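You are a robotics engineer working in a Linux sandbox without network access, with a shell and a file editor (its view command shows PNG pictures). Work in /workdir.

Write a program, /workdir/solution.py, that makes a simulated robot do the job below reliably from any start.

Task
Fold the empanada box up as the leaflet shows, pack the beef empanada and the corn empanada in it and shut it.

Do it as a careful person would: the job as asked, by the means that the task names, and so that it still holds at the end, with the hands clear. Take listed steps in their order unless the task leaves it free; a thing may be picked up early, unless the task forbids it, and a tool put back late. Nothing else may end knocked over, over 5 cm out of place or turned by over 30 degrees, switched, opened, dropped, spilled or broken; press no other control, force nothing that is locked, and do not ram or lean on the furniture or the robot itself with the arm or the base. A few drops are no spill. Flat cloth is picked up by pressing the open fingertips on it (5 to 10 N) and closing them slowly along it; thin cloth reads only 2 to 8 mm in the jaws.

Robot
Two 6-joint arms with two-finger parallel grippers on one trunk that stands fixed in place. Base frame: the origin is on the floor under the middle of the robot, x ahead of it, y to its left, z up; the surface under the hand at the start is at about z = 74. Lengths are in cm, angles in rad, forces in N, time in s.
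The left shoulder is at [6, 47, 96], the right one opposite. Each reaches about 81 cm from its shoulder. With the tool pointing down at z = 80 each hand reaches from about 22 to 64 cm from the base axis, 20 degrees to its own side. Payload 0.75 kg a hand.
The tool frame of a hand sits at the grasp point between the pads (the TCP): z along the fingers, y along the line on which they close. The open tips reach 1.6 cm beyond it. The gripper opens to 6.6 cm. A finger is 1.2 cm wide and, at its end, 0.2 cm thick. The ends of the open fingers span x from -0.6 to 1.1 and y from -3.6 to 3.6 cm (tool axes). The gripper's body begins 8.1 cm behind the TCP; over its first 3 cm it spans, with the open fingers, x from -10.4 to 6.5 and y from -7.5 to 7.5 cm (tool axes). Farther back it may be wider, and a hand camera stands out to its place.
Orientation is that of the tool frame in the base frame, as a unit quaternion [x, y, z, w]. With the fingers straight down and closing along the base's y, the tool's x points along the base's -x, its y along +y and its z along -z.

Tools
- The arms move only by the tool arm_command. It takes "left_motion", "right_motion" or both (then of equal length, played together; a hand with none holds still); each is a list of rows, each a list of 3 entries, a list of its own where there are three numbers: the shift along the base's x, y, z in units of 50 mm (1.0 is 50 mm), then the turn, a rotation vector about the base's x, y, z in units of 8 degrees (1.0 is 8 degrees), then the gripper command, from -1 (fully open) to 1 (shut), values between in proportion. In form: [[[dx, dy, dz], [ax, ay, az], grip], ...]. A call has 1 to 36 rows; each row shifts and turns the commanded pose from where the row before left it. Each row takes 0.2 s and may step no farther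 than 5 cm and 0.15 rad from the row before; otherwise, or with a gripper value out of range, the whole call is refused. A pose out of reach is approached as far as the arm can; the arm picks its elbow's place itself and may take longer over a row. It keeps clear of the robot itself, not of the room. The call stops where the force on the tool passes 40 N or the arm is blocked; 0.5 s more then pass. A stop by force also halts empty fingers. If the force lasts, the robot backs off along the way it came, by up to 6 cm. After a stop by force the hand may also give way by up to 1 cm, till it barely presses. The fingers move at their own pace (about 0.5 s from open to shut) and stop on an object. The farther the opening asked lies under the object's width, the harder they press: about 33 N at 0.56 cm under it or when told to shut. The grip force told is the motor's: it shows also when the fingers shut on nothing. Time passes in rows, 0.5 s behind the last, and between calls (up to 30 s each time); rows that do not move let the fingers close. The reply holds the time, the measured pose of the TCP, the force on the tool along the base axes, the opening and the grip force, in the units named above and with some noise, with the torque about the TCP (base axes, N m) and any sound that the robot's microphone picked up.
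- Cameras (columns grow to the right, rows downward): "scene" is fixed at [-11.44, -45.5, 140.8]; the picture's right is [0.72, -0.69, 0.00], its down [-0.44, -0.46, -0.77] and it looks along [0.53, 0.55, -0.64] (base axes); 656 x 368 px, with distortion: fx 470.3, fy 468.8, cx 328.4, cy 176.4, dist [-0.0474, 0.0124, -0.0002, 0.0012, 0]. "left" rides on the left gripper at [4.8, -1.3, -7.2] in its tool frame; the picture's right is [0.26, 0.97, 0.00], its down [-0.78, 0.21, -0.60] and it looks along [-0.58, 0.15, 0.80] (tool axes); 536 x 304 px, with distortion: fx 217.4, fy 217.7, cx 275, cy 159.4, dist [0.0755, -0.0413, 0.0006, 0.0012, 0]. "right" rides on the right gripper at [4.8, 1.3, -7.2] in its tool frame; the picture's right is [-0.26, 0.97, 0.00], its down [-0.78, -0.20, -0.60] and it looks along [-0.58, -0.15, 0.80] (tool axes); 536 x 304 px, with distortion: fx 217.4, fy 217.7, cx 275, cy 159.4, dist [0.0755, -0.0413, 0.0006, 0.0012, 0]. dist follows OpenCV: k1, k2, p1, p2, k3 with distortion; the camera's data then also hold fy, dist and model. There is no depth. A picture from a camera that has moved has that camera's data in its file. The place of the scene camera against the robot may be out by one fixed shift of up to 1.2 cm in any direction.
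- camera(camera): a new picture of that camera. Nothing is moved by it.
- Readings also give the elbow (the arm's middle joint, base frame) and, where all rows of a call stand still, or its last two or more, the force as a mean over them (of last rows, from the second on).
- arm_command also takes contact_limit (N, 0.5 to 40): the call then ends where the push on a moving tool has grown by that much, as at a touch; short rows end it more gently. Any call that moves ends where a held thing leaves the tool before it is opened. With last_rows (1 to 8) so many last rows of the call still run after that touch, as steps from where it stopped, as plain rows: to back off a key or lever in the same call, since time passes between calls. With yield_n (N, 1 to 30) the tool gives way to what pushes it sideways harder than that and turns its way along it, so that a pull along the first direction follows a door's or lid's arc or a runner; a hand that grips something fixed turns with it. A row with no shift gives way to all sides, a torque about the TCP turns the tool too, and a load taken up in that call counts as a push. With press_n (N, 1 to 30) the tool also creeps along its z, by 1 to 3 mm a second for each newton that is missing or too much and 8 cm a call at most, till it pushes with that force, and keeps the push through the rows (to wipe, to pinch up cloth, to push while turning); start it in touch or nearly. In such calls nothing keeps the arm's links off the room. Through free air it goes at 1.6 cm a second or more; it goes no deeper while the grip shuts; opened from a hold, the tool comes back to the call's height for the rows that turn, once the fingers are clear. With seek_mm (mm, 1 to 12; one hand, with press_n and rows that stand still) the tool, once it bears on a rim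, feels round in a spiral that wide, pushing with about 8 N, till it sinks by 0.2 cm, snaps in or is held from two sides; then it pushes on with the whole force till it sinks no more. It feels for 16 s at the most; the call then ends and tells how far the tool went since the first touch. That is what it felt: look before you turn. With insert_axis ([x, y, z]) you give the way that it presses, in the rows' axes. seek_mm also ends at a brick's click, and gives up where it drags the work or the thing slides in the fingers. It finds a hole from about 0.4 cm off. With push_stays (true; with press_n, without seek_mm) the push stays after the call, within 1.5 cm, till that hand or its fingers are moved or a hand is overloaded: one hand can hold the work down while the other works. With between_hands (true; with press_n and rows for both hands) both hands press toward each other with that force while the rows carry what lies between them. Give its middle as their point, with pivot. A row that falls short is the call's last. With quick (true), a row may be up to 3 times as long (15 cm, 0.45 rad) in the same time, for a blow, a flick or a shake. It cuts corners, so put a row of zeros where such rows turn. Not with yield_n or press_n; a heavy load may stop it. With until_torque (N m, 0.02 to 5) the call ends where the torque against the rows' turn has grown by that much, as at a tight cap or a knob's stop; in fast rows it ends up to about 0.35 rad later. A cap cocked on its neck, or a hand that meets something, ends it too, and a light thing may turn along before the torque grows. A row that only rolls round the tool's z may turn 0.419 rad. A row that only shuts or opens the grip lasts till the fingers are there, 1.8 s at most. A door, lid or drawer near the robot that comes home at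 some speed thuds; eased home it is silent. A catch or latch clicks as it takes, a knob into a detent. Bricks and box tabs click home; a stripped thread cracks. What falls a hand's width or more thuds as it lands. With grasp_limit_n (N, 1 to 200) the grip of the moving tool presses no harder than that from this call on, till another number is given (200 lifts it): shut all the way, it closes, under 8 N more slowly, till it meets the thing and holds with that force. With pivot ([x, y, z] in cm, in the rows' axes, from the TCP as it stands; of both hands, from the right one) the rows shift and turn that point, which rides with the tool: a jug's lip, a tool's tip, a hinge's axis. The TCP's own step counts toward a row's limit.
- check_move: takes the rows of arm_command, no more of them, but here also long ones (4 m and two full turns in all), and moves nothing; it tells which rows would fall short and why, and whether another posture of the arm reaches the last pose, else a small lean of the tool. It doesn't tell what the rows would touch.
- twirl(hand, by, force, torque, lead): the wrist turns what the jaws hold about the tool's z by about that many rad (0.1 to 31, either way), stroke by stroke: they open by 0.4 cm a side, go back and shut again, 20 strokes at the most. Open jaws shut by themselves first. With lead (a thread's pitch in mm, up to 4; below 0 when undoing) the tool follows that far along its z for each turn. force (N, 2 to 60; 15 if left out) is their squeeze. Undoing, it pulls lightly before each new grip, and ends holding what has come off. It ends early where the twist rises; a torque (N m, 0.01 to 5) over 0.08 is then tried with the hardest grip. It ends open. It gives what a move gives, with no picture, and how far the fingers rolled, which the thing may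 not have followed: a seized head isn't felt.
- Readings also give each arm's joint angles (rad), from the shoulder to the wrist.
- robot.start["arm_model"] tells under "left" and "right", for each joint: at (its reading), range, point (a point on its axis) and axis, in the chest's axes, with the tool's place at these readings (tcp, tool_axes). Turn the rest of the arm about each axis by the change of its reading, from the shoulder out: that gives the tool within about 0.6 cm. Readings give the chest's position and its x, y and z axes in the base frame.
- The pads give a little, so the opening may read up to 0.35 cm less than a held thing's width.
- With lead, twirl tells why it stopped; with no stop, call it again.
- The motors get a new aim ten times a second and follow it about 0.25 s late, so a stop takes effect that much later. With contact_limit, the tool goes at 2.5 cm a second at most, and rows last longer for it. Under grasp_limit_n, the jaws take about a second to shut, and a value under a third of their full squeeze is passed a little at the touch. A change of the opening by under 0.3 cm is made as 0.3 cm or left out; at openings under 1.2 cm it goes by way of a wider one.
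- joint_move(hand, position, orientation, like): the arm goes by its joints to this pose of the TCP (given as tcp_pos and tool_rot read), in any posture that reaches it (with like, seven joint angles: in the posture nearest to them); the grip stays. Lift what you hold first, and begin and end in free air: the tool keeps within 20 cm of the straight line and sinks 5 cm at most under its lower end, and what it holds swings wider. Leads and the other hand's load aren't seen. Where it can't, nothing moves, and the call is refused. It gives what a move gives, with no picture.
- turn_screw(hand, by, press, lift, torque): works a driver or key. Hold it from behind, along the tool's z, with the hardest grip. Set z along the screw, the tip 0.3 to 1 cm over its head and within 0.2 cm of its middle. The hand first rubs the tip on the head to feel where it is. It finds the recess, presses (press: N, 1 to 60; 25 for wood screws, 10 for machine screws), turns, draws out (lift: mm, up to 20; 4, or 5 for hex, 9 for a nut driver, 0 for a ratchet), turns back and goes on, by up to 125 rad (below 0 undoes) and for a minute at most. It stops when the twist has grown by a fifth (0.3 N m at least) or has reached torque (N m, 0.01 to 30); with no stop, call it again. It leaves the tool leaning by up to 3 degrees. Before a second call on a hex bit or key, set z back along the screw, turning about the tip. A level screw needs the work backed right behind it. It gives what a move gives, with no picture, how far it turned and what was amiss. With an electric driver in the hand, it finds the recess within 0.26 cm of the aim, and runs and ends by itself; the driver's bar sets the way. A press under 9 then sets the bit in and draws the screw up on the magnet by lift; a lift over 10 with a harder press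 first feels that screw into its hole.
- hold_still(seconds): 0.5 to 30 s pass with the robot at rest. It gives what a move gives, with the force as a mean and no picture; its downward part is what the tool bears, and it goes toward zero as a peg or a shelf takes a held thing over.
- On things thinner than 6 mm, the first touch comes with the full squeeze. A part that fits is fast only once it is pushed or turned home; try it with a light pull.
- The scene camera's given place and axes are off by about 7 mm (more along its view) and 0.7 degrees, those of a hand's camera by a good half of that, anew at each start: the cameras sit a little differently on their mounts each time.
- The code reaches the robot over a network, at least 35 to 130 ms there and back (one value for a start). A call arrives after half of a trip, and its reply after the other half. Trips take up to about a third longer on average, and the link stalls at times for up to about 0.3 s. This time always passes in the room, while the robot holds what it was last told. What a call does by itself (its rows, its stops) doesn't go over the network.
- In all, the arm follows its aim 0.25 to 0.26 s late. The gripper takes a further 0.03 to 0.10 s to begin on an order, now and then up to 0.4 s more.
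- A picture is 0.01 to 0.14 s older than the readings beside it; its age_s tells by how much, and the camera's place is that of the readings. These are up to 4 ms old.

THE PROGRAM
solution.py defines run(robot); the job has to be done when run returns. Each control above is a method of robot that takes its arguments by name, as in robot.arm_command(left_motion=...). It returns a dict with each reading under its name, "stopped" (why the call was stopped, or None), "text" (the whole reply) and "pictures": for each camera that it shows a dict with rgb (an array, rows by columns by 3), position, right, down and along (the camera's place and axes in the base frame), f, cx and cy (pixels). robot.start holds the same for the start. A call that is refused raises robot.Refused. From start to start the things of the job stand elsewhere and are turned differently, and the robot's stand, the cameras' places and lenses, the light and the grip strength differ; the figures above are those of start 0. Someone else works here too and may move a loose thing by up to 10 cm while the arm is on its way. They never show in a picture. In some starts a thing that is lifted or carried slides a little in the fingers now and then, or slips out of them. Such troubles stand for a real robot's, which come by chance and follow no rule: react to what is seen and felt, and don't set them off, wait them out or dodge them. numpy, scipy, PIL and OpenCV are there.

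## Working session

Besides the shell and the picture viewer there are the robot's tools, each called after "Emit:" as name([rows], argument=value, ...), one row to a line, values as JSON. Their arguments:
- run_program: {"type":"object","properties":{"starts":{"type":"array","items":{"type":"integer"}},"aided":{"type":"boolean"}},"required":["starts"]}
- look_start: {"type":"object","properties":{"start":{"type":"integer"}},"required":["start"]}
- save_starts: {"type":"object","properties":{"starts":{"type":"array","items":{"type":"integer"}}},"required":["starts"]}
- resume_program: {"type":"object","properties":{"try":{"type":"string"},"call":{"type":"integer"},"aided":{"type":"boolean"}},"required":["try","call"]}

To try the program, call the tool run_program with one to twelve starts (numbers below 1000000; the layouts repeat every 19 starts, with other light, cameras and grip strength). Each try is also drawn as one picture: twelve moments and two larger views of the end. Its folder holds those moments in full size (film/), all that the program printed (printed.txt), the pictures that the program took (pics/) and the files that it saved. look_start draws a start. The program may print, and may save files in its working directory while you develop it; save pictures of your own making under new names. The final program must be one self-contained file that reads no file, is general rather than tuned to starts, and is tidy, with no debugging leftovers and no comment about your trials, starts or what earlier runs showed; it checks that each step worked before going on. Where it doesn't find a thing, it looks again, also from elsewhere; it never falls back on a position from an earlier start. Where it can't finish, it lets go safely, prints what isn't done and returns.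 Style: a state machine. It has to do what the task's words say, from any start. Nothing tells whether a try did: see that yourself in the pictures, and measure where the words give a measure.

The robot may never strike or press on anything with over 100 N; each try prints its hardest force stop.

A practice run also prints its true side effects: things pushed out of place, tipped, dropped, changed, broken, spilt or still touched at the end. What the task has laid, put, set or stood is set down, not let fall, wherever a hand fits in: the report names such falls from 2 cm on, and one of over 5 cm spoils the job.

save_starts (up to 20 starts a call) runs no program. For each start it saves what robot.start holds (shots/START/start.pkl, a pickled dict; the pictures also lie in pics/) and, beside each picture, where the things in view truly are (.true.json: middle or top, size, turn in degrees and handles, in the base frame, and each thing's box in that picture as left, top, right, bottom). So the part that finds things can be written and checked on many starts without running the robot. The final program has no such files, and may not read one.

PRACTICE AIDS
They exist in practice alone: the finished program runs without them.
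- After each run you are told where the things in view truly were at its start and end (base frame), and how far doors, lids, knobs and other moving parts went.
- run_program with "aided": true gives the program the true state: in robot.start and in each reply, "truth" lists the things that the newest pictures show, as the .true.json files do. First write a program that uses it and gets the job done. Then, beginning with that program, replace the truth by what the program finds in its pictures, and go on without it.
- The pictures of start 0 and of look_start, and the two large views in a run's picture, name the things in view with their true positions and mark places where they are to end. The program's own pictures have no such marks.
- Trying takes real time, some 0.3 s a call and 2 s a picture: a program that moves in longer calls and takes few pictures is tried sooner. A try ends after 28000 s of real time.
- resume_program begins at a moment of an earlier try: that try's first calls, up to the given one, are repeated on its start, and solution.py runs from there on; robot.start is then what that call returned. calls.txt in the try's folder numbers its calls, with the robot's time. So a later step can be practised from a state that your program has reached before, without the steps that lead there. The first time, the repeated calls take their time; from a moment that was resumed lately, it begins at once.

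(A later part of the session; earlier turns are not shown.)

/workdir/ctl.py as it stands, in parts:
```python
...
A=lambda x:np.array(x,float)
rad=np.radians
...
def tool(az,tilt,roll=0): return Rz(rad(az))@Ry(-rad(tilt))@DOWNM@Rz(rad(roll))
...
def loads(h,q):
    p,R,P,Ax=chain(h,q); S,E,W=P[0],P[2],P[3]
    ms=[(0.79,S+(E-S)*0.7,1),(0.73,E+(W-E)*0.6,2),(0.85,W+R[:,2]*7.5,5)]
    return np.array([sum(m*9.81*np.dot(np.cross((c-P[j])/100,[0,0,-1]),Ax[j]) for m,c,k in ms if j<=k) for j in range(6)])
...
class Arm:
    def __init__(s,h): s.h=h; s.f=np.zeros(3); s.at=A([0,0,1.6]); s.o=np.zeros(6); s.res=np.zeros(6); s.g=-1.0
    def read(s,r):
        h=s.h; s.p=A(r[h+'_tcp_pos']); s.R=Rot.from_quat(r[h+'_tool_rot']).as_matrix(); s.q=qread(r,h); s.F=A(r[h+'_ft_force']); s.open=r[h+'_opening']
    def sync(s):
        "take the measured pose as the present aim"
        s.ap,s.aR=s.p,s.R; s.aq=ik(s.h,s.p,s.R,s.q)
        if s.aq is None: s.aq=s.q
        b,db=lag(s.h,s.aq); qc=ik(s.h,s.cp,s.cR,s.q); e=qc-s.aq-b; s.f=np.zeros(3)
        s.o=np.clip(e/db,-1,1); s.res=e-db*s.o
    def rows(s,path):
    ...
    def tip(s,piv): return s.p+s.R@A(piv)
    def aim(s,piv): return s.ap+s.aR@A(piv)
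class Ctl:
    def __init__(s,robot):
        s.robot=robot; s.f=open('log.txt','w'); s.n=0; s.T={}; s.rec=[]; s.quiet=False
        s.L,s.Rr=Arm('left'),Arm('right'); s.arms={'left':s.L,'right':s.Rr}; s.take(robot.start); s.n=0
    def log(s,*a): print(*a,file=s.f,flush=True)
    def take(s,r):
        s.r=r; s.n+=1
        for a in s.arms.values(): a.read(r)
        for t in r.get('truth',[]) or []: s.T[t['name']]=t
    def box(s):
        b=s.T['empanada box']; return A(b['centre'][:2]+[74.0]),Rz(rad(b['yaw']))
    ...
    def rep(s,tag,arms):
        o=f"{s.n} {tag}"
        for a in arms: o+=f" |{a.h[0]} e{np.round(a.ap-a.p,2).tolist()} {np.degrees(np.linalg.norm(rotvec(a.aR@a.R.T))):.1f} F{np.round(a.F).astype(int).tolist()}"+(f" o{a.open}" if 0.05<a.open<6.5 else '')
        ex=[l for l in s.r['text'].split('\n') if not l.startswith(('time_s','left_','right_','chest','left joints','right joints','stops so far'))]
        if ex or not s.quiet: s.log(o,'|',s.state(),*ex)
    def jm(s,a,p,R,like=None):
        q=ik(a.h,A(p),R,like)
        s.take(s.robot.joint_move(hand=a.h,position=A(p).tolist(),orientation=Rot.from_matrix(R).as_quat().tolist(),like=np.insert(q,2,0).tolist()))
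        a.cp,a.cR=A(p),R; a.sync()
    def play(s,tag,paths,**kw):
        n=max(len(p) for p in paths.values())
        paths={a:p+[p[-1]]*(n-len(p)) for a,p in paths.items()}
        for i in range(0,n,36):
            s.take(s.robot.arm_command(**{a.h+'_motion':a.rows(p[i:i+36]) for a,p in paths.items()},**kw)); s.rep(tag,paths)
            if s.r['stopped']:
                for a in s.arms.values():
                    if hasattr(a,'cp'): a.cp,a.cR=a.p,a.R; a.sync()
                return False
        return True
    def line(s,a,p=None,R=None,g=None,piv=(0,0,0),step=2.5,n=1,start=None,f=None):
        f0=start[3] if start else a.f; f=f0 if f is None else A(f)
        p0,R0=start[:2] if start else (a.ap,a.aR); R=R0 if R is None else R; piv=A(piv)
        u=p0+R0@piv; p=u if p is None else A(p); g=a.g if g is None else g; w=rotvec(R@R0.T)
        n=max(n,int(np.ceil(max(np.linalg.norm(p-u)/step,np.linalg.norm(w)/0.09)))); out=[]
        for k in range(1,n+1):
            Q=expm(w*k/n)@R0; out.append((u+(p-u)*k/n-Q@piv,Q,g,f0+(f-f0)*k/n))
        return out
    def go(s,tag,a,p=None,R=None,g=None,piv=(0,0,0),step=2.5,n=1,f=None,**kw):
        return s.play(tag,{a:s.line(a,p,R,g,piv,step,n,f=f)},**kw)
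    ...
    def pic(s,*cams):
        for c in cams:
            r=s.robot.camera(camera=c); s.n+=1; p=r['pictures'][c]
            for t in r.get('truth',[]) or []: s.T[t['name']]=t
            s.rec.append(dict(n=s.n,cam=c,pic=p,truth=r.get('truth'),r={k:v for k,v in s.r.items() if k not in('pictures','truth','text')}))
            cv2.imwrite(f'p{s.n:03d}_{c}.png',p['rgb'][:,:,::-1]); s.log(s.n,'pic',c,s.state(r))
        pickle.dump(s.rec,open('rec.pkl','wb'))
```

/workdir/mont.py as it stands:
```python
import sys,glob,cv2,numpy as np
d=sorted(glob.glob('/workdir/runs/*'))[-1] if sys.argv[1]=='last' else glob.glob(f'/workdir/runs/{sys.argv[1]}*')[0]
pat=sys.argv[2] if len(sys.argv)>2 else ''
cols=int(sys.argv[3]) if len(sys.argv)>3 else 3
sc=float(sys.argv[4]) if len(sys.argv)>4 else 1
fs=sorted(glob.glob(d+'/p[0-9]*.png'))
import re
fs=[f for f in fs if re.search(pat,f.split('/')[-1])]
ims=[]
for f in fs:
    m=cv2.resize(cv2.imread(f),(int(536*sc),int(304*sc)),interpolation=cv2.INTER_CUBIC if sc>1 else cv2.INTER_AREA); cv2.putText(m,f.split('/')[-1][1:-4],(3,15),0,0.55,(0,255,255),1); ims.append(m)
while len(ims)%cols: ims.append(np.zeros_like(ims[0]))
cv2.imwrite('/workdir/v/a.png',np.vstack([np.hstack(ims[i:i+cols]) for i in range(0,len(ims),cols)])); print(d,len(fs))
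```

Emit:
run_program(starts=[7], aided=true)

```text
start 7: the program ran to its end; ended at 28 s after 24 calls; force stops 0; side effects: ebox is still touched; picture: runs/008_start7/film.png
truly, at the start (base frame, cm): empanada box middle [35.9, 8.4, 74.1], turned 9.0 degrees; beef empanada middle [34.5, -17.4, 76.1], turned -12.0 degrees; empanada box inside top [35.9, 8.6, 74.3], turned 9.0 degrees; corn empanada middle [31.2, -26.9, 76.1], turned -27.0 degrees; serving board middle [32.8, -22.1, 74.4], turned -19.0 degrees; empanada box back wall middle [34.3, 18.2, 74.1], turned to -0.0 degrees (shut 90.0, open 0.0); empanada box left side middle [25.6, 6.7, 74.1], turned to 0.0 degrees (shut 90.0, open 0.0); empanada box left back ear middle [24.0, 16.5, 74.1], turned to 0.0 degrees (shut 90.0, open 0.0); empanada box right side middle [46.2, 10.1, 74.1], turned to 0.0 degrees (shut 90.0, open 0.0); empanada box right back ear middle [44.6, 19.9, 74.1], turned to 0.0 degrees (shut 90.0, open 0.0); empanada box front wall middle [37.5, -1.4, 74.1], turned to -0.0 degrees (shut 90.0, open 0.0); empanada box lid middle [32.8, 27.5, 74.1], turned to 0.0 degrees (shut 90.0, open 0.0); empanada box left front ear middle [27.3, -3.3, 74.1], turned to -0.0 degrees (shut 90.0, open 0.0); empanada box wall top middle [38.0, -3.9, 74.1], turned to -0.0 degrees (shut 90.0, open 0.0); empanada box left lid wing middle [23.4, 26.2, 74.1], turned to 0.0 degrees (shut 90.0, open 0.0); empanada box inner wall middle [38.4, -6.4, 74.1], turned to 0.0 degrees (shut 90.0, open 0.0)
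truly, at the end (base frame, cm): empanada box middle [38.9, 6.4, 74.1], turned 5.0 degrees; beef empanada middle [34.4, -17.7, 76.1], turned -12.0 degrees; empanada box inside top [38.9, 6.6, 74.3], turned 5.0 degrees; corn empanada middle [31.2, -27.1, 76.1], turned -27.0 degrees; empanada box left side middle [28.5, 5.5, 74.2], turned to 1.0 degrees (shut 90.0, open 0.0); empanada box right side middle [49.3, 7.2, 74.2], turned to 0.0 degrees (shut 90.0, open 0.0); empanada box back wall middle [38.1, 16.3, 74.1], turned to 0.0 degrees (shut 90.0, open 0.0); empanada box left front ear middle [29.4, -4.6, 74.2], turned to 0.0 degrees (shut 90.0, open 0.0); empanada box right back ear middle [48.5, 17.1, 74.2], turned to 0.0 degrees (shut 90.0, open 0.0); empanada box front wall middle [39.7, -3.5, 74.2], turned to 0.0 degrees (shut 90.0, open 0.0); empanada box wall top middle [39.9, -6.1, 74.2], turned to 0.2 degrees (shut 90.0, open 0.0); empanada box right front ear middle [50.1, -2.9, 74.2], turned to 0.0 degrees (shut 90.0, open 0.0); empanada box left back ear middle [27.7, 15.4, 74.2], turned to 0.0 degrees (shut 90.0, open 0.0); empanada box inner wall middle [40.1, -8.6, 74.2], turned to 0.1 degrees (shut 90.0, open 0.0); empanada box lid middle [37.3, 25.6, 74.2], turned to -0.0 degrees (shut 90.0, open 0.0); empanada box right lid wing middle [46.7, 26.7, 74.2], turned to 0.0 degrees (shut 90.0, open 0.0)
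truly, parts that move: empanada box back wall turns from 90 (shut) to 0 (open) degrees: -0 at the start, -0 to -0 on the way, 0 at the end; empanada box left side turns from 90 (shut) to 0 (open) degrees: 0 at the start, 0 to 1 on the way, 1 at the end; empanada box left back ear turns from 90 (shut) to 0 (open) degrees: 0 at the start, 0 to 0 on the way, 0 at the end; empanada box right side turns from 90 (shut) to 0 (open) degrees: 0 at the start, 0 to 0 on the way, 0 at the end; empanada box right back ear turns from 90 (shut) to 0 (open) degrees: 0 at the start, 0 to 0 on the way, 0 at the end; empanada box front wall turns from 90 (shut) to 0 (open) degrees: -0 at the start, -0 to -0 on the way, 0 at the end; empanada box lid turns from 90 (shut) to 0 (open) degrees: 0 at the start, 0 to 0 on the way, -0 at the end; empanada box left front ear turns from 90 (shut) to 0 (open) degrees: -0 at the start, -0 to -0 on the way, 0 at the end
```

```bash
cd /workdir; cat $(ls -d runs/* | tail -1)/log.txt; python3 mont.py last '' 2
```

```text
3 L above |l e[0.02, -0.14, -0.06] 0.2 F[1, 0, 2] | box [35.9, 8.4, 74.1] y9 t0 
4 L down |l e[-0.01, -0.02, -0.08] 0.4 F[-2, 2, 2] | box [35.9, 8.4, 74.1] y9 t0 
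5 L press |l e[-0.02, 0.01, -0.03] 0.2 F[-3, 4, 6] | box [35.9, 8.4, 74.1] y9 t0 
6 L drag |l e[0.22, -0.18, 0.0] 0.5 F[-6, 6, 8] | box [38.8, 6.4, 74.1] y5 t0 
7 L press |l e[0.19, -0.17, 0.04] 0.6 F[-2, 4, 20] | box [38.8, 6.4, 74.1] y5 t0 
8 R above |r e[-0.01, -0.12, -0.25] 0.5 F[-1, -2, 1] | box [38.8, 6.4, 74.1] y5 t0 
9 R down |r e[-0.01, 0.03, -0.75] 0.2 F[-3, -8, 12] | box [38.8, 6.4, 74.1] y5 t0 
z 0.3395102297890986
10 R light |r e[0.01, 0.02, -0.07] 0.2 F[2, 6, -3] | box [38.9, 6.4, 74.1] y5 t0 
11 pic right box [38.9, 6.4, 74.1] y5 t0 
12 R x-13.5 |r e[0.02, -0.01, -0.09] 0.1 F[-3, -7, 2] | box [38.9, 6.4, 74.1] y5 t0 
13 R x-13 |r e[-0.05, 0.04, -0.06] 0.2 F[-3, -7, 1] | box [38.9, 6.4, 74.1] y5 t0 
14 R x-12.5 |r e[0.25, -0.06, -0.04] 0.4 F[-4, -6, 2] | box [38.9, 6.4, 74.1] y5 t0 
15 R x-12 |r e[0.72, -0.14, -0.04] 0.8 F[-6, -9, 3] | box [38.9, 6.4, 74.1] y5 t0 
16 R x-11.5 |r e[1.19, -0.19, -0.02] 1.3 F[-8, -8, 4] | box [38.9, 6.4, 74.1] y5 t0 
17 pic right box [38.9, 6.4, 74.1] y5 t0 
18 R a5 |r e[1.15, -0.22, 0.33] 1.2 F[-2, 4, -4] | box [38.9, 6.4, 74.1] y5 t0 Ls=1
19 R a10 |r e[0.3, -0.01, -0.04] 0.3 F[-1, 0, -2] | box [38.9, 6.4, 74.1] y5 t0 Ls=1
20 R a20 |r e[0.0, -0.02, -0.05] 0.3 F[-1, -1, -3] | box [38.9, 6.4, 74.1] y5 t0 Ls=1
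21 R a30 |r e[0.06, -0.01, -0.04] 0.2 F[0, -1, -3] | box [38.9, 6.4, 74.1] y5 t0 Ls=1
22 R a45 |r e[0.02, -0.06, -0.04] 0.2 F[-1, 0, -3] | box [38.9, 6.4, 74.1] y5 t0 Ls=1
23 pic right box [38.9, 6.4, 74.1] y5 t0 Ls=1
24 pic scene box [38.9, 6.4, 74.1] y5 t0 Ls=1
/workdir/runs/008_start7 4
```

View /workdir/v/a.png

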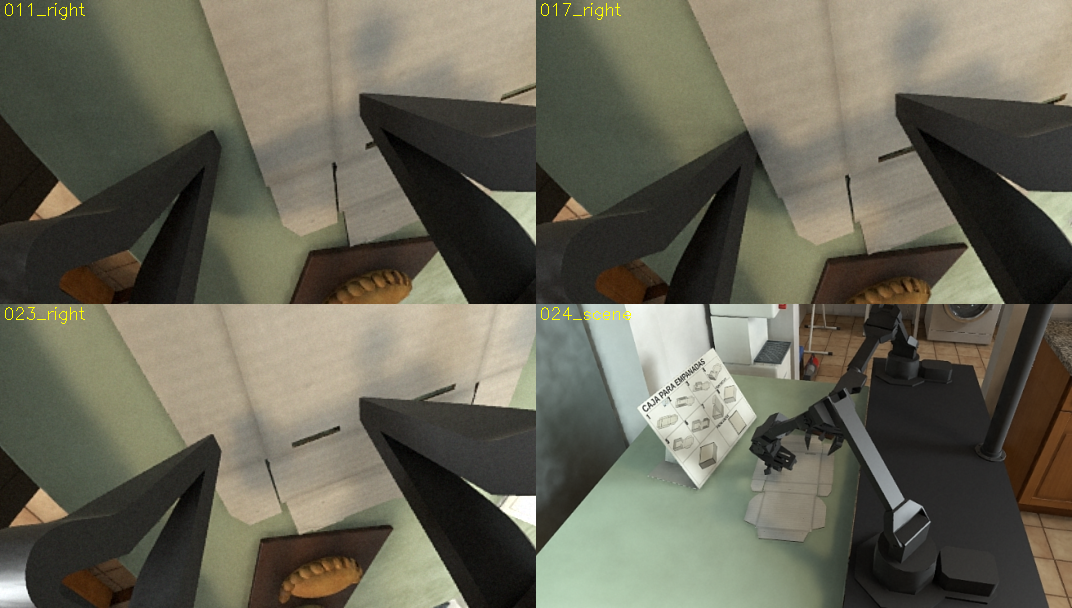

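```bash
cd /workdir; python3 - <<'E'
s=open('ctl.py').read()
s=s.replace("def __init__(s,robot):","def __init__(s,robot,resume=None):")
s=s.replace("s.take(robot.start); s.n=0\n","""s.take(robot.start); s.n=0; s.snaps={}
        if resume:
            import glob
            s.snaps={k:v for k,v in pickle.load(open(glob.glob(f'/workdir/runs/{resume[0]}*')[0]+'/snaps.pkl','rb')).items() if k<=resume[1]}
            l,r,s.T=pickle.loads(s.snaps[max(s.snaps)]); s.L.__dict__.update(l); s.Rr.__dict__.update(r); s.n=resume[1]
    def snap(s):
        s.snaps[s.n]=pickle.dumps((s.L.__dict__,s.Rr.__dict__,s.T)); pickle.dump(s.snaps,open('snaps.pkl','wb'))
""")
s=s.replace("a.cp,a.cR=A(p),R; a.sync()","a.cp,a.cR=A(p),R; a.sync(); s.snap()")
s=s.replace("                return False\n","                s.snap(); return False\n            s.snap()\n")
open('ctl.py','w').write(s)
E
cat > solution.py <<'E'
import sys; sys.path.insert(0,'/workdir')
from ctl import *
def run(robot):
    d=Ctl(robot); c,B=d.box(); yaw=d.T['empanada box']['yaw']; L,R=d.L,d.Rr
    P=lambda x,y,z:c+B@A([x,y,z]); TIP=(0,0,1.6); LOW=(0,-3.3,1.6); R.at=A(LOW)
    d.jm(L,P(4,4,14),tool(-110,25,0)); d.jm(R,P(-7,-7,14),tool(yaw,12,90))
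    d.go('L above',L,P(3,3,2),tool(-110,25,0),1,piv=TIP)
    d.go('L down',L,P(3,3,0.4),piv=TIP,step=0.7)
    d.go('L press',L,f=(0,0,-4),n=2)
    d.go('L drag',L,P(3,3,0.4)+A([5,-2,0]),piv=TIP,step=0.5)
    d.go('L press',L,f=(0,0,-22),n=3)
    for tilt,push in ((12,10),(25,10),(25,16)):
        c,B=d.box(); yaw=d.T['empanada box']['yaw']; u=B[:,0]
        d.go('R above',R,P(-14.2,-4,2),tool(yaw,tilt,90),-1,piv=LOW,f=(0,0,0))
        d.go('R down',R,P(-14.2,-4,-0.2),piv=LOW,step=0.7)
        z=R.tip(LOW)[2]-74; d.log('z',z)
        d.go('R light',R,P(-14.2,-4,z-0.05),piv=LOW,step=0.7)
        d.go('R in',R,P(-12.2,-4,z-0.05),piv=LOW,step=0.3)
        x=(B.T@(R.tip(LOW)-c))[0]; d.log('x',x)
        d.go('R push',R,P(x,-4,z),piv=LOW,n=3,f=u*push)
        d.pic('right')
        for a in (4,8,12,20,30):
            d.go(f'R a{a}',R,P(x+4.5*(1-np.cos(rad(a))),-4,z+4.5*np.sin(rad(a))),piv=LOW,step=0.2)
        d.pic('right')
        if d.T['empanada box left side']['now']>10: break
        d.go('R up',R,P(-12,-4,4),piv=LOW,f=(0,0,0))
    d.pic('scene')
E
```

```text
(no output)
```

Emit:
run_program(starts=[7], aided=true)

```text
start 7: the program crashed; ended at 53 s after 46 calls; force stops 0; side effects: ebox is still touched; picture: runs/009_start7/film.png
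truly, at the start (base frame, cm): empanada box middle [35.9, 8.4, 74.1], turned 9.0 degrees; beef empanada middle [34.5, -17.4, 76.1], turned -12.0 degrees; empanada box inside top [35.9, 8.6, 74.3], turned 9.0 degrees; corn empanada middle [31.2, -26.9, 76.1], turned -27.0 degrees; serving board middle [32.8, -22.1, 74.4], turned -19.0 degrees; empanada box back wall middle [34.3, 18.2, 74.1], turned to -0.0 degrees (shut 90.0, open 0.0); empanada box left side middle [25.6, 6.7, 74.1], turned to 0.0 degrees (shut 90.0, open 0.0); empanada box left back ear middle [24.0, 16.5, 74.1], turned to 0.0 degrees (shut 90.0, open 0.0); empanada box right side middle [46.2, 10.1, 74.1], turned to 0.0 degrees (shut 90.0, open 0.0); empanada box right back ear middle [44.6, 19.9, 74.1], turned to 0.0 degrees (shut 90.0, open 0.0); empanada box front wall middle [37.5, -1.4, 74.1], turned to -0.0 degrees (shut 90.0, open 0.0); empanada box lid middle [32.8, 27.5, 74.1], turned to 0.0 degrees (shut 90.0, open 0.0); empanada box left front ear middle [27.3, -3.3, 74.1], turned to -0.0 degrees (shut 90.0, open 0.0); empanada box wall top middle [38.0, -3.9, 74.1], turned to -0.0 degrees (shut 90.0, open 0.0); empanada box left lid wing middle [23.4, 26.2, 74.1], turned to 0.0 degrees (shut 90.0, open 0.0); empanada box inner wall middle [38.4, -6.4, 74.1], turned to 0.0 degrees (shut 90.0, open 0.0)
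truly, at the end (base frame, cm): empanada box middle [44.4, 7.0, 74.1], turned 33.0 degrees; beef empanada middle [34.5, -17.4, 76.1], turned -12.0 degrees; empanada box inside top [44.3, 7.1, 74.3], turned 33.0 degrees; corn empanada middle [31.2, -26.9, 76.1], turned -27.0 degrees; empanada box right side middle [53.2, 12.6, 74.2], turned to 0.0 degrees (shut 90.0, open 0.0); empanada box back wall middle [39.1, 15.4, 74.1], turned to 0.0 degrees (shut 90.0, open 0.0); empanada box left side middle [35.6, 1.4, 74.2], turned to 0.2 degrees (shut 90.0, open 0.0); empanada box left front ear middle [41.1, -7.2, 74.2], turned to 0.0 degrees (shut 90.0, open 0.0); empanada box right back ear middle [47.8, 20.9, 74.2], turned to 0.1 degrees (shut 90.0, open 0.0); empanada box front wall middle [49.8, -1.4, 74.2], turned to 0.1 degrees (shut 90.0, open 0.0); empanada box wall top middle [51.1, -3.5, 74.2], turned to -0.0 degrees (shut 90.0, open 0.0); empanada box inner wall middle [52.5, -5.7, 74.2], turned to -0.0 degrees (shut 90.0, open 0.0); empanada box right front ear middle [58.6, 4.0, 74.2], turned to 0.1 degrees (shut 90.0, open 0.0); empanada box left back ear middle [30.3, 9.7, 74.2], turned to 0.0 degrees (shut 90.0, open 0.0); empanada box lid middle [34.0, 23.3, 74.2], turned to -0.0 degrees (shut 90.0, open 0.0); empanada box right lid wing middle [41.8, 28.6, 74.2], turned to 0.0 degrees (shut 90.0, open 0.0)
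truly, parts that move: empanada box back wall turns from 90 (shut) to 0 (open) degrees: -0 at the start, -0 to -0 on the way, 0 at the end; empanada box left side turns from 90 (shut) to 0 (open) degrees: 0 at the start, 0 to 12.1 on the way, 0.2 at the end; empanada box left back ear turns from 90 (shut) to 0 (open) degrees: 0 at the start, 0 to 0 on the way, 0 at the end; empanada box right side turns from 90 (shut) to 0 (open) degrees: 0 at the start, 0 to 0 on the way, 0 at the end; empanada box right back ear turns from 90 (shut) to 0 (open) degrees: 0 at the start, 0 to 0.1 on the way, 0.1 at the end; empanada box front wall turns from 90 (shut) to 0 (open) degrees: -0 at the start, -0 to 0.1 on the way, 0.1 at the end; empanada box lid turns from 90 (shut) to 0 (open) degrees: 0 at the start, 0 to 0 on the way, -0 at the end; empanada box left front ear turns from 90 (shut) to 0 (open) degrees: -0 at the start, -0 to -0 on the way, 0 at the end
Traceback (most recent call last):
  File "solution.py", line 26, in run
    d.go('R up',R,P(-12,-4,4),piv=LOW,f=(0,0,0))
    ~~~~^^^^^^^^^^^^^^^^^^^^^^^^^^^^^^^^^^^^^^^^
  File "/workdir/ctl.py", line 92, in go
    return s.play(tag,{a:s.line(a,p,R,g,piv,step,n,f=f)},**kw)
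           ~~~~~~^^^^^^^^^^^^^^^^^^^^^^^^^^^^^^^^^^^^^^^^^^^^^
  File "/workdir/ctl.py", line 76, in play
    s.take(s.robot.arm_command(**{a.h+'_motion':a.rows(p[i:i+36]) for a,p in paths.items()},**kw)); s.rep(tag,paths)
           ~~~~~~~~~~~~~~~~~~~^^^^^^^^^^^^^^^^^^^^^^^^^^^^^^^^^^^^^^^^^^^^^^^^^^^^^^^^^^^^^^^^^^^
Refused: row 1 steps farther than a row can; nothing moved
```

```bash
cd /workdir; cat $(ls -d runs/* | tail -1)/log.txt; python3 mont.py last '' 3
```

```text
3 L above |l e[-0.05, -0.13, -0.1] 0.2 F[2, -1, 2] | box [35.9, 8.4, 74.1] y9 t0 
4 L down |l e[-0.03, -0.0, -0.07] 0.1 F[-3, 3, 3] | box [35.9, 8.4, 74.2] y9 t0 
5 L press |l e[-0.14, 0.07, -0.03] 0.5 F[-3, 3, 5] | box [35.9, 8.4, 74.1] y9 t0 
6 L drag |l e[0.5, 0.11, 0.01] 0.7 F[-6, 5, 7] | box [39.7, 6.4, 74.1] y10 t0 
7 L press |l e[0.48, 0.12, 0.05] 0.6 F[-4, 2, 23] | box [39.7, 6.4, 74.1] y10 t0 
8 R above |r e[-0.01, -0.01, -0.12] 0.1 F[1, 1, 3] | box [39.7, 6.4, 74.1] y10 t0 
9 R down |r e[0.02, 0.02, -0.54] 0.3 F[-2, -4, 8] | box [39.7, 6.4, 74.1] y10 t0 
z 0.32813949536998166
10 R light |r e[0.08, 0.01, -0.08] 0.0 F[3, 6, -3] | box [39.7, 6.4, 74.1] y10 t0 
11 R in |r e[0.61, -0.06, -0.05] 0.3 F[-6, -9, 4] | box [39.7, 6.4, 74.1] y10 t0 
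x -12.795389382328064
12 R push |r e[-1.69, 0.54, -0.03] 1.7 F[-5, 5, -3] | box [41.0, 6.6, 74.1] y14 t0 
13 pic right box [41.0, 6.6, 74.1] y14 t0 
14 R a4 |r e[-1.73, 0.62, 0.15] 1.6 F[-7, 3, -4] | box [41.0, 6.5, 74.1] y14 t0 Ls=2
15 R a8 |r e[-1.92, 0.81, 0.29] 1.7 F[-7, -1, -4] | box [41.2, 6.5, 74.1] y15 t0 Ls=4
16 R a12 |r e[-1.98, 0.87, 0.38] 2.0 F[-8, -2, -6] | box [41.2, 6.5, 74.1] y15 t0 Ls=7
17 R a20 |r e[-2.14, 1.14, 0.59] 2.2 F[-8, -3, -7] | box [41.4, 6.5, 74.1] y16 t0 Ls=12
18 R a30 |r e[-4.94, 1.75, -0.68] 5.4 F[1, 0, -4] | box [41.5, 6.5, 74.1] y16 t0 
19 pic right box [41.5, 6.5, 74.1] y16 t0 
20 R up |r e[-0.06, -0.15, -0.22] 0.5 F[-1, 1, -3] | box [41.5, 6.5, 74.1] y16 t0 
21 R above |r e[0.1, -0.15, -0.09] 0.4 F[3, 7, -3] | box [41.5, 6.5, 74.1] y16 t0 
22 R down |r e[0.14, 0.05, -0.37] 0.4 F[-4, -9, 8] | box [41.5, 6.5, 74.1] y16 t0 
z 0.17432328493860894
23 R light |r e[0.13, -0.05, -0.08] 0.4 F[3, 4, -2] | box [41.5, 6.5, 74.1] y16 t0 
24 R in |r e[0.57, -0.03, -0.04] 0.6 F[-6, -10, 4] | box [41.5, 6.5, 74.1] y16 t0 
x -12.762107720028181
25 R push |r e[-0.95, 0.32, 0.02] 1.2 F[-6, 3, -3] | box [42.1, 6.6, 74.1] y19 t0 
26 pic right box [42.1, 6.6, 74.1] y20 t0 
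27 R a4 |r e[-1.05, 0.4, 0.13] 1.3 F[-6, 4, -4] | box [42.2, 6.6, 74.1] y20 t0 Ls=2
28 R a8 |r e[-1.39, 0.72, 0.2] 1.5 F[-7, -1, -5] | box [42.4, 6.6, 74.1] y21 t0 Ls=5
29 R a12 |r e[-1.49, 0.76, 0.29] 1.3 F[-7, -1, -5] | box [42.5, 6.6, 74.1] y22 t0 Ls=8
30 R a20 |r e[-3.8, 1.45, -0.79] 3.9 F[1, -1, -3] | box [42.5, 6.6, 74.1] y22 t0 
31 R a30 |r e[-3.92, 1.41, -0.75] 4.0 F[0, 1, -3] | box [42.5, 6.6, 74.1] y22 t0 
32 pic right box [42.5, 6.6, 74.1] y22 t0 
33 R up |r e[-0.14, -0.09, -0.26] 0.6 F[0, 2, -2] | box [42.5, 6.6, 74.1] y22 t0 
34 R above |r e[-0.07, -0.08, -0.17] 0.5 F[1, 6, -3] | box [42.5, 6.6, 74.1] y22 t0 
35 R down |r e[0.03, 0.18, -0.4] 0.5 F[-6, -11, 12] | box [42.5, 6.6, 74.1] y22 t0 
z 0.2012875886496488
36 R light |r e[-0.02, 0.05, -0.1] 0.1 F[1, 4, -3] | box [42.5, 6.6, 74.1] y22 t0 
37 R in |r e[0.66, -0.19, -0.05] 0.5 F[-7, -9, 5] | box [42.5, 6.6, 74.1] y22 t0 
x -12.744663681701343
38 R push |r e[-3.07, 1.19, -0.21] 3.2 F[-6, 2, -4] | box [44.3, 7.0, 74.1] y32 t0 Ls=2
39 pic right box [44.4, 7.0, 74.1] y32 t0 Ls=2
40 R a4 |r e[-3.19, 1.26, -0.1] 3.1 F[-6, -1, -5] | box [44.4, 7.0, 74.1] y32 t0 Ls=5
41 R a8 |r e[-5.12, 1.71, -1.25] 5.2 F[2, -1, -3] | box [44.4, 7.0, 74.1] y33 t0 
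42 R a12 |r e[-5.21, 1.44, -1.38] 5.2 F[0, 0, -4] | box [44.4, 7.0, 74.1] y33 t0 
43 R a20 |r e[-5.4, 1.43, -1.61] 5.9 F[1, 2, -4] | box [44.4, 7.0, 74.1] y33 t0 
44 R a30 |r e[-5.35, 1.64, -1.43] 5.9 F[0, 0, -4] | box [44.4, 7.0, 74.1] y33 t0 
45 pic right box [44.4, 7.0, 74.1] y33 t0 
/workdir/runs/009_start7 6
```

```bash
cd /workdir; python3 - <<'E'
s=open('ctl.py').read()
old=s[s.index("        for i in range(0,n,36):\n            s.take(s.robot.arm_command"):s.index("            if s.r['stopped']:")]
new='''        full={a:a.rows(p) for a,p in paths.items()}; rows={a:[] for a in paths}
        for k in range(n):
            m=int(max(max(np.linalg.norm(r[k][0])/0.95,np.linalg.norm(r[k][1])/1.02) for r in full.values()))+1
            for a,r in full.items(): rows[a]+=[[(A(r[k][0])/m).tolist(),(A(r[k][1])/m).tolist(),r[k][2]]]*m
        n=len(rows[a])
        for i in range(0,n,36):
            s.take(s.robot.arm_command(**{a.h+'_motion':r[i:i+36] for a,r in rows.items()},**kw)); s.rep(tag,paths)
'''
s=s.replace(old,new)
open('ctl.py','w').write(s)
E
cat > solution.py <<'E'
import sys; sys.path.insert(0,'/workdir')
from ctl import *
def run(robot):
    d=Ctl(robot); c,B=d.box(); yaw=d.T['empanada box']['yaw']; L,R=d.L,d.Rr
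    P=lambda x,y,z:c+B@A([x,y,z]); TIP=(0,0,1.6); LOW=(0,-3.3,1.6); R.at=A(LOW)
    d.jm(L,P(4,2,14),tool(yaw,-15,180)if 0 else tool(yaw+180,15,180)); d.jm(R,P(-9,-7,14),tool(yaw,20,90))
    d.go('L above',L,P(4,-2,2),g=-1,piv=TIP)
    d.go('L down',L,P(4,-2,0.4),piv=TIP,step=0.7)
    d.go('L press',L,f=(0,0,-5),n=2)
    d.go('L drag',L,P(4,-2,0.4)+A([4.5,-1,0]),piv=TIP,step=0.5)
    d.go('L press',L,f=(0,0,-22),n=3)
    tilt,push=20,12
    c,B=d.box(); yaw=d.T['empanada box']['yaw']; u=B[:,0]; up=A([0,0,1]); y=-2
    d.go('R above',R,P(-14.2,y,2),tool(yaw,tilt,90),-1,piv=LOW,f=(0,0,0))
    d.go('R down',R,P(-14.2,y,-0.2),piv=LOW,step=0.7)
    z=R.tip(LOW)[2]-74; d.log('z',z)
    d.go('R light',R,P(-14.2,y,z-0.05),piv=LOW,step=0.7)
    d.go('R in',R,P(-12.2,y,z-0.05),piv=LOW,step=0.3)
    x=(B.T@(R.tip(LOW)-c))[0]; d.log('x',x)
    d.play('push',{R:d.line(R,P(x,y,z),piv=LOW,n=4,f=u*push),L:d.line(L,n=4,f=-u*push*0.7-22*up)})
    d.pic('right')
    for a in (4,8,12,16,20,25,30,35,40,50):
        t=rad(a); f=push*(u*np.cos(t)-up*np.sin(t))+min(a/3,4)*(u*np.sin(t)+up*np.cos(t))
        d.go(f'R a{a}',R,P(x+4.5*(1-np.cos(t)),y,z+4.5*np.sin(t)),piv=LOW,step=0.2,f=f)
        if a in(20,35): d.pic('right')
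        if a>10 and d.T['empanada box left side']['now']<5: break
    d.play('rel',{R:d.line(R,n=4,f=(0,0,0)),L:d.line(L,n=4,f=-22*up)})
    d.go('R up',R,P(-15,y,6),piv=LOW,f=(0,0,0))
    d.pic('right')
    d.go('wait',R,n=20)
E
```

```text
(no output)
```

Emit:
run_program(starts=[7], aided=true)

```text
start 7: the program ran to its end; ended at 29 s after 20 calls; force stops 0; side effects: ebox is still touched; picture: runs/010_start7/film.png
truly, at the start (base frame, cm): empanada box middle [35.9, 8.4, 74.1], turned 9.0 degrees; beef empanada middle [34.5, -17.4, 76.1], turned -12.0 degrees; empanada box inside top [35.9, 8.6, 74.3], turned 9.0 degrees; corn empanada middle [31.2, -26.9, 76.1], turned -27.0 degrees; serving board middle [32.8, -22.1, 74.4], turned -19.0 degrees; empanada box back wall middle [34.3, 18.2, 74.1], turned to -0.0 degrees (shut 90.0, open 0.0); empanada box left side middle [25.6, 6.7, 74.1], turned to 0.0 degrees (shut 90.0, open 0.0); empanada box left back ear middle [24.0, 16.5, 74.1], turned to 0.0 degrees (shut 90.0, open 0.0); empanada box right side middle [46.2, 10.1, 74.1], turned to 0.0 degrees (shut 90.0, open 0.0); empanada box right back ear middle [44.6, 19.9, 74.1], turned to 0.0 degrees (shut 90.0, open 0.0); empanada box front wall middle [37.5, -1.4, 74.1], turned to -0.0 degrees (shut 90.0, open 0.0); empanada box lid middle [32.8, 27.5, 74.1], turned to 0.0 degrees (shut 90.0, open 0.0); empanada box left front ear middle [27.3, -3.3, 74.1], turned to -0.0 degrees (shut 90.0, open 0.0); empanada box wall top middle [38.0, -3.9, 74.1], turned to -0.0 degrees (shut 90.0, open 0.0); empanada box left lid wing middle [23.4, 26.2, 74.1], turned to 0.0 degrees (shut 90.0, open 0.0); empanada box inner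 wall middle [38.4, -6.4, 74.1], turned to 0.0 degrees (shut 90.0, open 0.0)
truly, at the end (base frame, cm): empanada box middle [38.4, 7.3, 74.1], turned 10.0 degrees; beef empanada middle [34.5, -17.4, 76.1], turned -12.0 degrees; empanada box inside top [38.4, 7.4, 74.3], turned 10.0 degrees; corn empanada middle [31.2, -26.9, 76.1], turned -27.0 degrees; empanada box right side middle [48.7, 9.0, 74.2], turned to 0.0 degrees (shut 90.0, open 0.0); empanada box front wall middle [40.1, -2.5, 74.2], turned to 0.0 degrees (shut 90.0, open 0.0); empanada box right front ear middle [50.4, -1.0, 74.2], turned to 0.0 degrees (shut 90.0, open 0.0); empanada box left side middle [28.1, 5.5, 74.2], turned to 0.0 degrees (shut 90.0, open 0.0); empanada box wall top middle [40.5, -5.1, 74.2], turned to -0.0 degrees (shut 90.0, open 0.0); empanada box left front ear middle [29.9, -4.5, 74.2], turned to 0.0 degrees (shut 90.0, open 0.0); empanada box back wall middle [36.7, 17.1, 74.2], turned to 0.0 degrees (shut 90.0, open 0.0); empanada box right back ear middle [47.0, 18.7, 74.2], turned to 0.1 degrees (shut 90.0, open 0.0); empanada box inner wall middle [40.9, -7.6, 74.2], turned to -0.0 degrees (shut 90.0, open 0.0); empanada box left back ear middle [26.5, 15.2, 74.2], turned to 0.0 degrees (shut 90.0, open 0.0); empanada box lid middle [35.1, 26.3, 74.2], turned to -0.0 degrees (shut 90.0, open 0.0); empanada box right lid wing middle [44.4, 28.2, 74.2], turned to 0.0 degrees (shut 90.0, open 0.0)
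truly, parts that move: empanada box back wall turns from 90 (shut) to 0 (open) degrees: -0 at the start, -0 to -0 on the way, 0 at the end; empanada box left side turns from 90 (shut) to 0 (open) degrees: 0 at the start, 0 to 0 on the way, 0 at the end; empanada box left back ear turns from 90 (shut) to 0 (open) degrees: 0 at the start, 0 to 0 on the way, 0 at the end; empanada box right side turns from 90 (shut) to 0 (open) degrees: 0 at the start, 0 to 0 on the way, 0 at the end; empanada box right back ear turns from 90 (shut) to 0 (open) degrees: 0 at the start, 0 to 0.1 on the way, 0.1 at the end; empanada box front wall turns from 90 (shut) to 0 (open) degrees: -0 at the start, -0 to -0 on the way, 0 at the end; empanada box lid turns from 90 (shut) to 0 (open) degrees: 0 at the start, 0 to 0 on the way, -0 at the end; empanada box left front ear turns from 90 (shut) to 0 (open) degrees: -0 at the start, -0 to -0 on the way, 0 at the end
```

```bash
cd /workdir; cat $(ls -d runs/* | tail -1)/log.txt; python3 mont.py last '' 2
```

```text
3 L above |l e[0.16, -0.11, -0.09] 0.2 F[-6, 6, 2] | box [35.9, 8.4, 74.1] y9 t0 
4 L down |l e[0.08, 0.03, -0.09] 0.3 F[-7, 7, 3] | box [35.9, 8.4, 74.1] y9 t0 
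5 L press |l e[0.04, 0.07, 0.1] 0.3 F[-4, 5, 6] | box [35.9, 8.4, 74.1] y9 t0 
6 L drag |l e[1.26, 0.17, 0.16] 0.9 F[-10, 7, 7] | box [38.9, 7.4, 74.1] y10 t0  left hand out of reach, approached as far as the arm can: row 10 (row 10: joint 2 at its end (1 is at the shoulder); short by 0.5 cm and 0.0 rad)
7 L press |l e[1.23, 0.15, 0.15] 0.2 F[1, -4, 18] | box [38.9, 7.4, 74.1] y10 t0  left hand out of reach, approached as far as the arm can: row 3 (row 3: joint 2 at its end (1 is at the shoulder); short by 0.9 cm and 0.017 rad)
8 R above |r e[0.07, 0.08, -0.08] 0.2 F[-1, -6, 1] | box [38.9, 7.4, 74.1] y10 t0 
9 R down |r e[-0.18, -0.05, -1.52] 0.5 F[1, -3, 6] | box [38.9, 7.4, 74.1] y10 t0  right hand out of reach, approached as far as the arm can: row 3 (row 3: the arm would meet the robot's body; short by 0.6 cm and 0.0 rad)
z 1.307533142547456
10 R light |r e[0.1, 0.11, -0.96] 0.3 F[0, 1, -3] | box [38.9, 7.4, 74.1] y10 t0 
11 R in |r e[0.06, 0.03, -1.14] 0.4 F[-2, -7, 2] | box [38.9, 7.4, 74.1] y10 t0 
x -12.26276364220965
12 push |r e[-5.6, 2.45, -1.46] 5.4 F[1, 3, -3] |l e[1.78, 0.3, 0.16] 1.4 F[9, -1, 15] | box [38.4, 7.3, 74.1] y10 t0 
13 pic right box [38.4, 7.3, 74.1] y10 t0 
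14 R a4 |r e[-5.68, 2.42, -1.62] 5.3 F[-1, 1, -3] | box [38.4, 7.3, 74.1] y10 t0 
15 R a8 |r e[-5.96, 2.18, -1.98] 5.6 F[0, -1, -3] | box [38.4, 7.3, 74.1] y10 t0 
16 R a12 |r e[-6.3, 2.33, -2.0] 5.9 F[0, 0, -3] | box [38.4, 7.3, 74.1] y10 t0 
17 rel |r e[-0.44, -0.43, -1.9] 1.3 F[0, 4, -2] |l e[1.79, 0.31, 0.18] 1.0 F[-6, 1, 18] | box [38.4, 7.3, 74.1] y10 t0 
18 R up |r e[0.15, -0.16, -1.11] 0.5 F[2, 7, -1] | box [38.4, 7.3, 74.1] y10 t0 
19 pic right box [38.4, 7.3, 74.1] y10 t0 
20 wait |r e[0.19, -0.09, -1.17] 0.4 F[2, 6, -1] | box [38.4, 7.3, 74.1] y10 t0 
/workdir/runs/010_start7 2
```

```bash
cd /workdir; cat > solution.py <<'E'
import sys; sys.path.insert(0,'/workdir')
from ctl import *
def run(robot):
    d=Ctl(robot); c,B=d.box(); yaw=d.T['empanada box']['yaw']; L,R=d.L,d.Rr
    P=lambda x,y,z:c+B@A([x,y,z]); TIP=(0,0,1.6); LOW=(0,-3.3,1.6); R.at=A(LOW)
    d.jm(L,P(0,3,12),tool(yaw-90,20,0)); d.jm(R,P(0,-17,12),tool(yaw+90,25,90))
    d.go('L above',L,P(0,2,2),g=-1,piv=TIP)
    d.go('L down',L,P(0,2,0.4),piv=TIP,step=0.7)
    d.go('L press',L,f=(0,0,-22),n=3)
    tilt,push=25,7
    c,B=d.box(); yaw=d.T['empanada box']['yaw']; u=B[:,1]; up=A([0,0,1]); x=0
    d.go('R above',R,P(x,-18.6,2),tool(yaw+90,tilt,90),-1,piv=LOW,f=(0,0,0))
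    d.go('R down',R,P(x,-18.6,-0.2),piv=LOW,step=0.7)
    z=R.tip(LOW)[2]-74; d.log('z',z)
    d.go('R light',R,P(x,-18.6,z),piv=LOW,step=0.7)
    d.go('R in',R,P(x,-16.8,z),piv=LOW,step=0.3)
    y=(B.T@(R.tip(LOW)-c))[1]; d.log('y',y)
    d.play('push',{R:d.line(R,P(x,y,z),piv=LOW,n=4,f=u*push),L:d.line(L,n=4,f=-u*push*0.5-22*up)})
    d.pic('right')
    for a in (3,6,9,12,16,20,25,30,35,40):
        t=rad(a); f=push*(u*np.cos(t)-up*np.sin(t))+min(a/5,2)*(u*np.sin(t)+up*np.cos(t))
        d.go(f'R a{a}',R,P(x,y+9.65*(1-np.cos(t)),z+9.65*np.sin(t)),piv=LOW,step=0.3,f=f)
        if a in(20,35): d.pic('right')
        if a>10 and d.T['empanada box front wall']['now']<3: break
    d.play('rel',{R:d.line(R,n=4,f=(0,0,0)),L:d.line(L,n=4,f=-22*up)})
    d.go('R back',R,R.aim(LOW)-3*u+up,piv=LOW,f=(0,0,0))
    d.pic('right')
    d.go('wait',R,n=20)
E
```

```text
(no output)
```

Emit:
run_program(starts=[7], aided=true)

```text
start 7: the program ran to its end; ended at 31 s after 24 calls; force stops 0; side effects: ebox is still touched; picture: runs/011_start7/film.png
truly, at the start (base frame, cm): empanada box middle [35.9, 8.4, 74.1], turned 9.0 degrees; beef empanada middle [34.5, -17.4, 76.1], turned -12.0 degrees; empanada box inside top [35.9, 8.6, 74.3], turned 9.0 degrees; corn empanada middle [31.2, -26.9, 76.1], turned -27.0 degrees; serving board middle [32.8, -22.1, 74.4], turned -19.0 degrees; empanada box back wall middle [34.3, 18.2, 74.1], turned to -0.0 degrees (shut 90.0, open 0.0); empanada box left side middle [25.6, 6.7, 74.1], turned to 0.0 degrees (shut 90.0, open 0.0); empanada box left back ear middle [24.0, 16.5, 74.1], turned to 0.0 degrees (shut 90.0, open 0.0); empanada box right side middle [46.2, 10.1, 74.1], turned to 0.0 degrees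 (shut 90.0, open 0.0); empanada box right back ear middle [44.6, 19.9, 74.1], turned to 0.0 degrees (shut 90.0, open 0.0); empanada box front wall middle [37.5, -1.4, 74.1], turned to -0.0 degrees (shut 90.0, open 0.0); empanada box lid middle [32.8, 27.5, 74.1], turned to 0.0 degrees (shut 90.0, open 0.0); empanada box left front ear middle [27.3, -3.3, 74.1], turned to -0.0 degrees (shut 90.0, open 0.0); empanada box wall top middle [38.0, -3.9, 74.1], turned to -0.0 degrees (shut 90.0, open 0.0); empanada box left lid wing middle [23.4, 26.2, 74.1], turned to 0.0 degrees (shut 90.0, open 0.0); empanada box inner wall middle [38.4, -6.4, 74.1], turned to 0.0 degrees (shut 90.0, open 0.0)
truly, at the end (base frame, cm): empanada box middle [35.9, 8.4, 74.1], turned 9.0 degrees; beef empanada middle [34.5, -17.4, 76.1], turned -12.0 degrees; empanada box inside top [35.9, 8.6, 74.3], turned 9.0 degrees; corn empanada middle [31.2, -26.9, 76.1], turned -27.0 degrees; empanada box back wall middle [34.3, 18.2, 74.2], turned to 0.0 degrees (shut 90.0, open 0.0); empanada box inner wall middle [38.4, -6.4, 74.3], turned to -1.4 degrees (shut 90.0, open 0.0); empanada box wall top middle [37.9, -3.9, 74.2], turned to 4.6 degrees (shut 90.0, open 0.0); empanada box right side middle [46.2, 10.1, 74.1], turned to 0.0 degrees (shut 90.0, open 0.0); empanada box front wall middle [37.5, -1.4, 74.2], turned to 0.1 degrees (shut 90.0, open 0.0); empanada box left side middle [25.6, 6.7, 74.2], turned to 0.0 degrees (shut 90.0, open 0.0); empanada box right back ear middle [44.5, 19.9, 74.2], turned to 0.0 degrees (shut 90.0, open 0.0); empanada box left back ear middle [24.0, 16.5, 74.2], turned to 0.0 degrees (shut 90.0, open 0.0); empanada box left front ear middle [27.3, -3.3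, 74.2], turned to 0.0 degrees (shut 90.0, open 0.0); empanada box right front ear middle [47.8, 0.1, 74.2], turned to -0.0 degrees (shut 90.0, open 0.0); empanada box lid middle [32.7, 27.5, 74.2], turned to -0.0 degrees (shut 90.0, open 0.0); serving board middle [32.8, -22.1, 74.4], turned -19.0 degrees
truly, parts that move: empanada box back wall turns from 90 (shut) to 0 (open) degrees: -0 at the start, -0 to -0 on the way, 0 at the end; empanada box left side turns from 90 (shut) to 0 (open) degrees: 0 at the start, 0 to 0 on the way, 0 at the end; empanada box left back ear turns from 90 (shut) to 0 (open) degrees: 0 at the start, 0 to 0 on the way, 0 at the end; empanada box right side turns from 90 (shut) to 0 (open) degrees: 0 at the start, 0 to 0 on the way, 0 at the end; empanada box right back ear turns from 90 (shut) to 0 (open) degrees: 0 at the start, 0 to 0 on the way, 0 at the end; empanada box front wall turns from 90 (shut) to 0 (open) degrees: -0 at the start, -0 to 12.5 on the way, 0.1 at the end; empanada box lid turns from 90 (shut) to 0 (open) degrees: 0 at the start, 0 to 0 on the way, -0 at the end; empanada box left front ear turns from 90 (shut) to 0 (open) degrees: -0 at the start, -0 to -0 on the way, 0 at the end
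```

```bash
cd /workdir; cat $(ls -d runs/* | tail -1)/log.txt; python3 mont.py last '' 2
```

```text
3 L above |l e[-0.04, -0.04, -0.03] 0.2 F[-2, 1, 2] | box [35.9, 8.4, 74.1] y9 t0 
4 L down |l e[-0.09, 0.02, -0.11] 0.4 F[-4, 3, 3] | box [35.9, 8.4, 74.2] y9 t0 
5 L press |l e[-0.08, -0.01, -0.02] 0.9 F[1, 0, 22] | box [35.9, 8.4, 74.1] y9 t0 
6 R above |r e[0.02, 0.1, -0.08] 0.3 F[-3, -3, 2] | box [35.9, 8.4, 74.1] y9 t0 
7 R down |r e[-0.01, 0.03, -0.77] 0.4 F[-8, -11, 15] | box [35.9, 8.4, 74.1] y9 t0 
z 0.5676065463144937
8 R light |r e[-0.13, -0.13, -0.14] 0.4 F[3, 2, -2] | box [35.9, 8.4, 74.1] y9 t0 
9 R in |r e[-0.17, 0.4, -0.03] 0.6 F[-5, -7, 3] | box [35.9, 8.4, 74.1] y9 t0 
y -17.228900845746256
10 push |r e[-0.05, -0.06, -0.04] 0.6 F[7, -4, -3] |l e[-0.09, -0.02, -0.01] 0.9 F[1, 5, 26] | box [35.9, 8.4, 74.1] y9 t0 
11 pic right box [35.9, 8.4, 74.1] y9 t0 
12 R a3 |r e[-0.04, -0.03, 0.08] 0.4 F[5, -4, -3] | box [35.9, 8.4, 74.1] y9 t0 Fw=2
13 R a6 |r e[-0.01, -0.05, 0.03] 0.6 F[3, -8, -4] | box [35.9, 8.4, 74.1] y9 t0 Iw=2 Wt=3 Fw=4
14 R a9 |r e[0.01, -0.07, 0.0] 0.6 F[2, -10, -2] | box [35.9, 8.4, 74.1] y9 t0 Iw=5 Wt=5 Fw=4
15 R a12 |r e[0.04, -0.15, -0.12] 0.6 F[2, -10, -2] | box [35.9, 8.4, 74.1] y9 t0 Iw=7 Wt=8 Fw=6
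16 R a16 |r e[0.07, -0.18, -0.08] 0.7 F[1, -10, -2] | box [35.9, 8.4, 74.1] y9 t0 Iw=9 Wt=10 Fw=7
17 R a20 |r e[0.12, -0.3, -0.2] 0.9 F[1, -9, -1] | box [35.9, 8.4, 74.1] y9 t0 Iw=12 Wt=13 Fw=10
18 pic right box [35.9, 8.4, 74.1] y9 t0 Iw=12 Wt=13 Fw=10
19 R a25 |r e[0.15, -0.36, -0.15] 1.1 F[2, -8, -1] | box [35.9, 8.4, 74.1] y9 t0 Iw=14 Wt=16 Fw=12
20 R a30 |r e[2.05, -1.97, -0.27] 2.9 F[0, 0, -3] | box [35.9, 8.4, 74.1] y9 t0 Wt=5 Iw=-1
21 rel |r e[0.28, -0.41, -0.28] 0.6 F[1, 2, -2] |l e[-0.07, -0.01, -0.01] 0.8 F[1, 0, 19] | box [35.9, 8.4, 74.1] y9 t0 Wt=5 Iw=-1
22 R back |r e[-0.06, 0.02, -0.15] 0.2 F[4, 4, -3] | box [35.9, 8.4, 74.1] y9 t0 Iw=-1 Wt=5
23 pic right box [35.9, 8.4, 74.1] y9 t0 Iw=-1 Wt=5
24 wait |r e[-0.01, 0.05, -0.16] 0.3 F[3, 4, -1] | box [35.9, 8.4, 74.1] y9 t0 Iw=-1 Wt=5
/workdir/runs/011_start7 3
```

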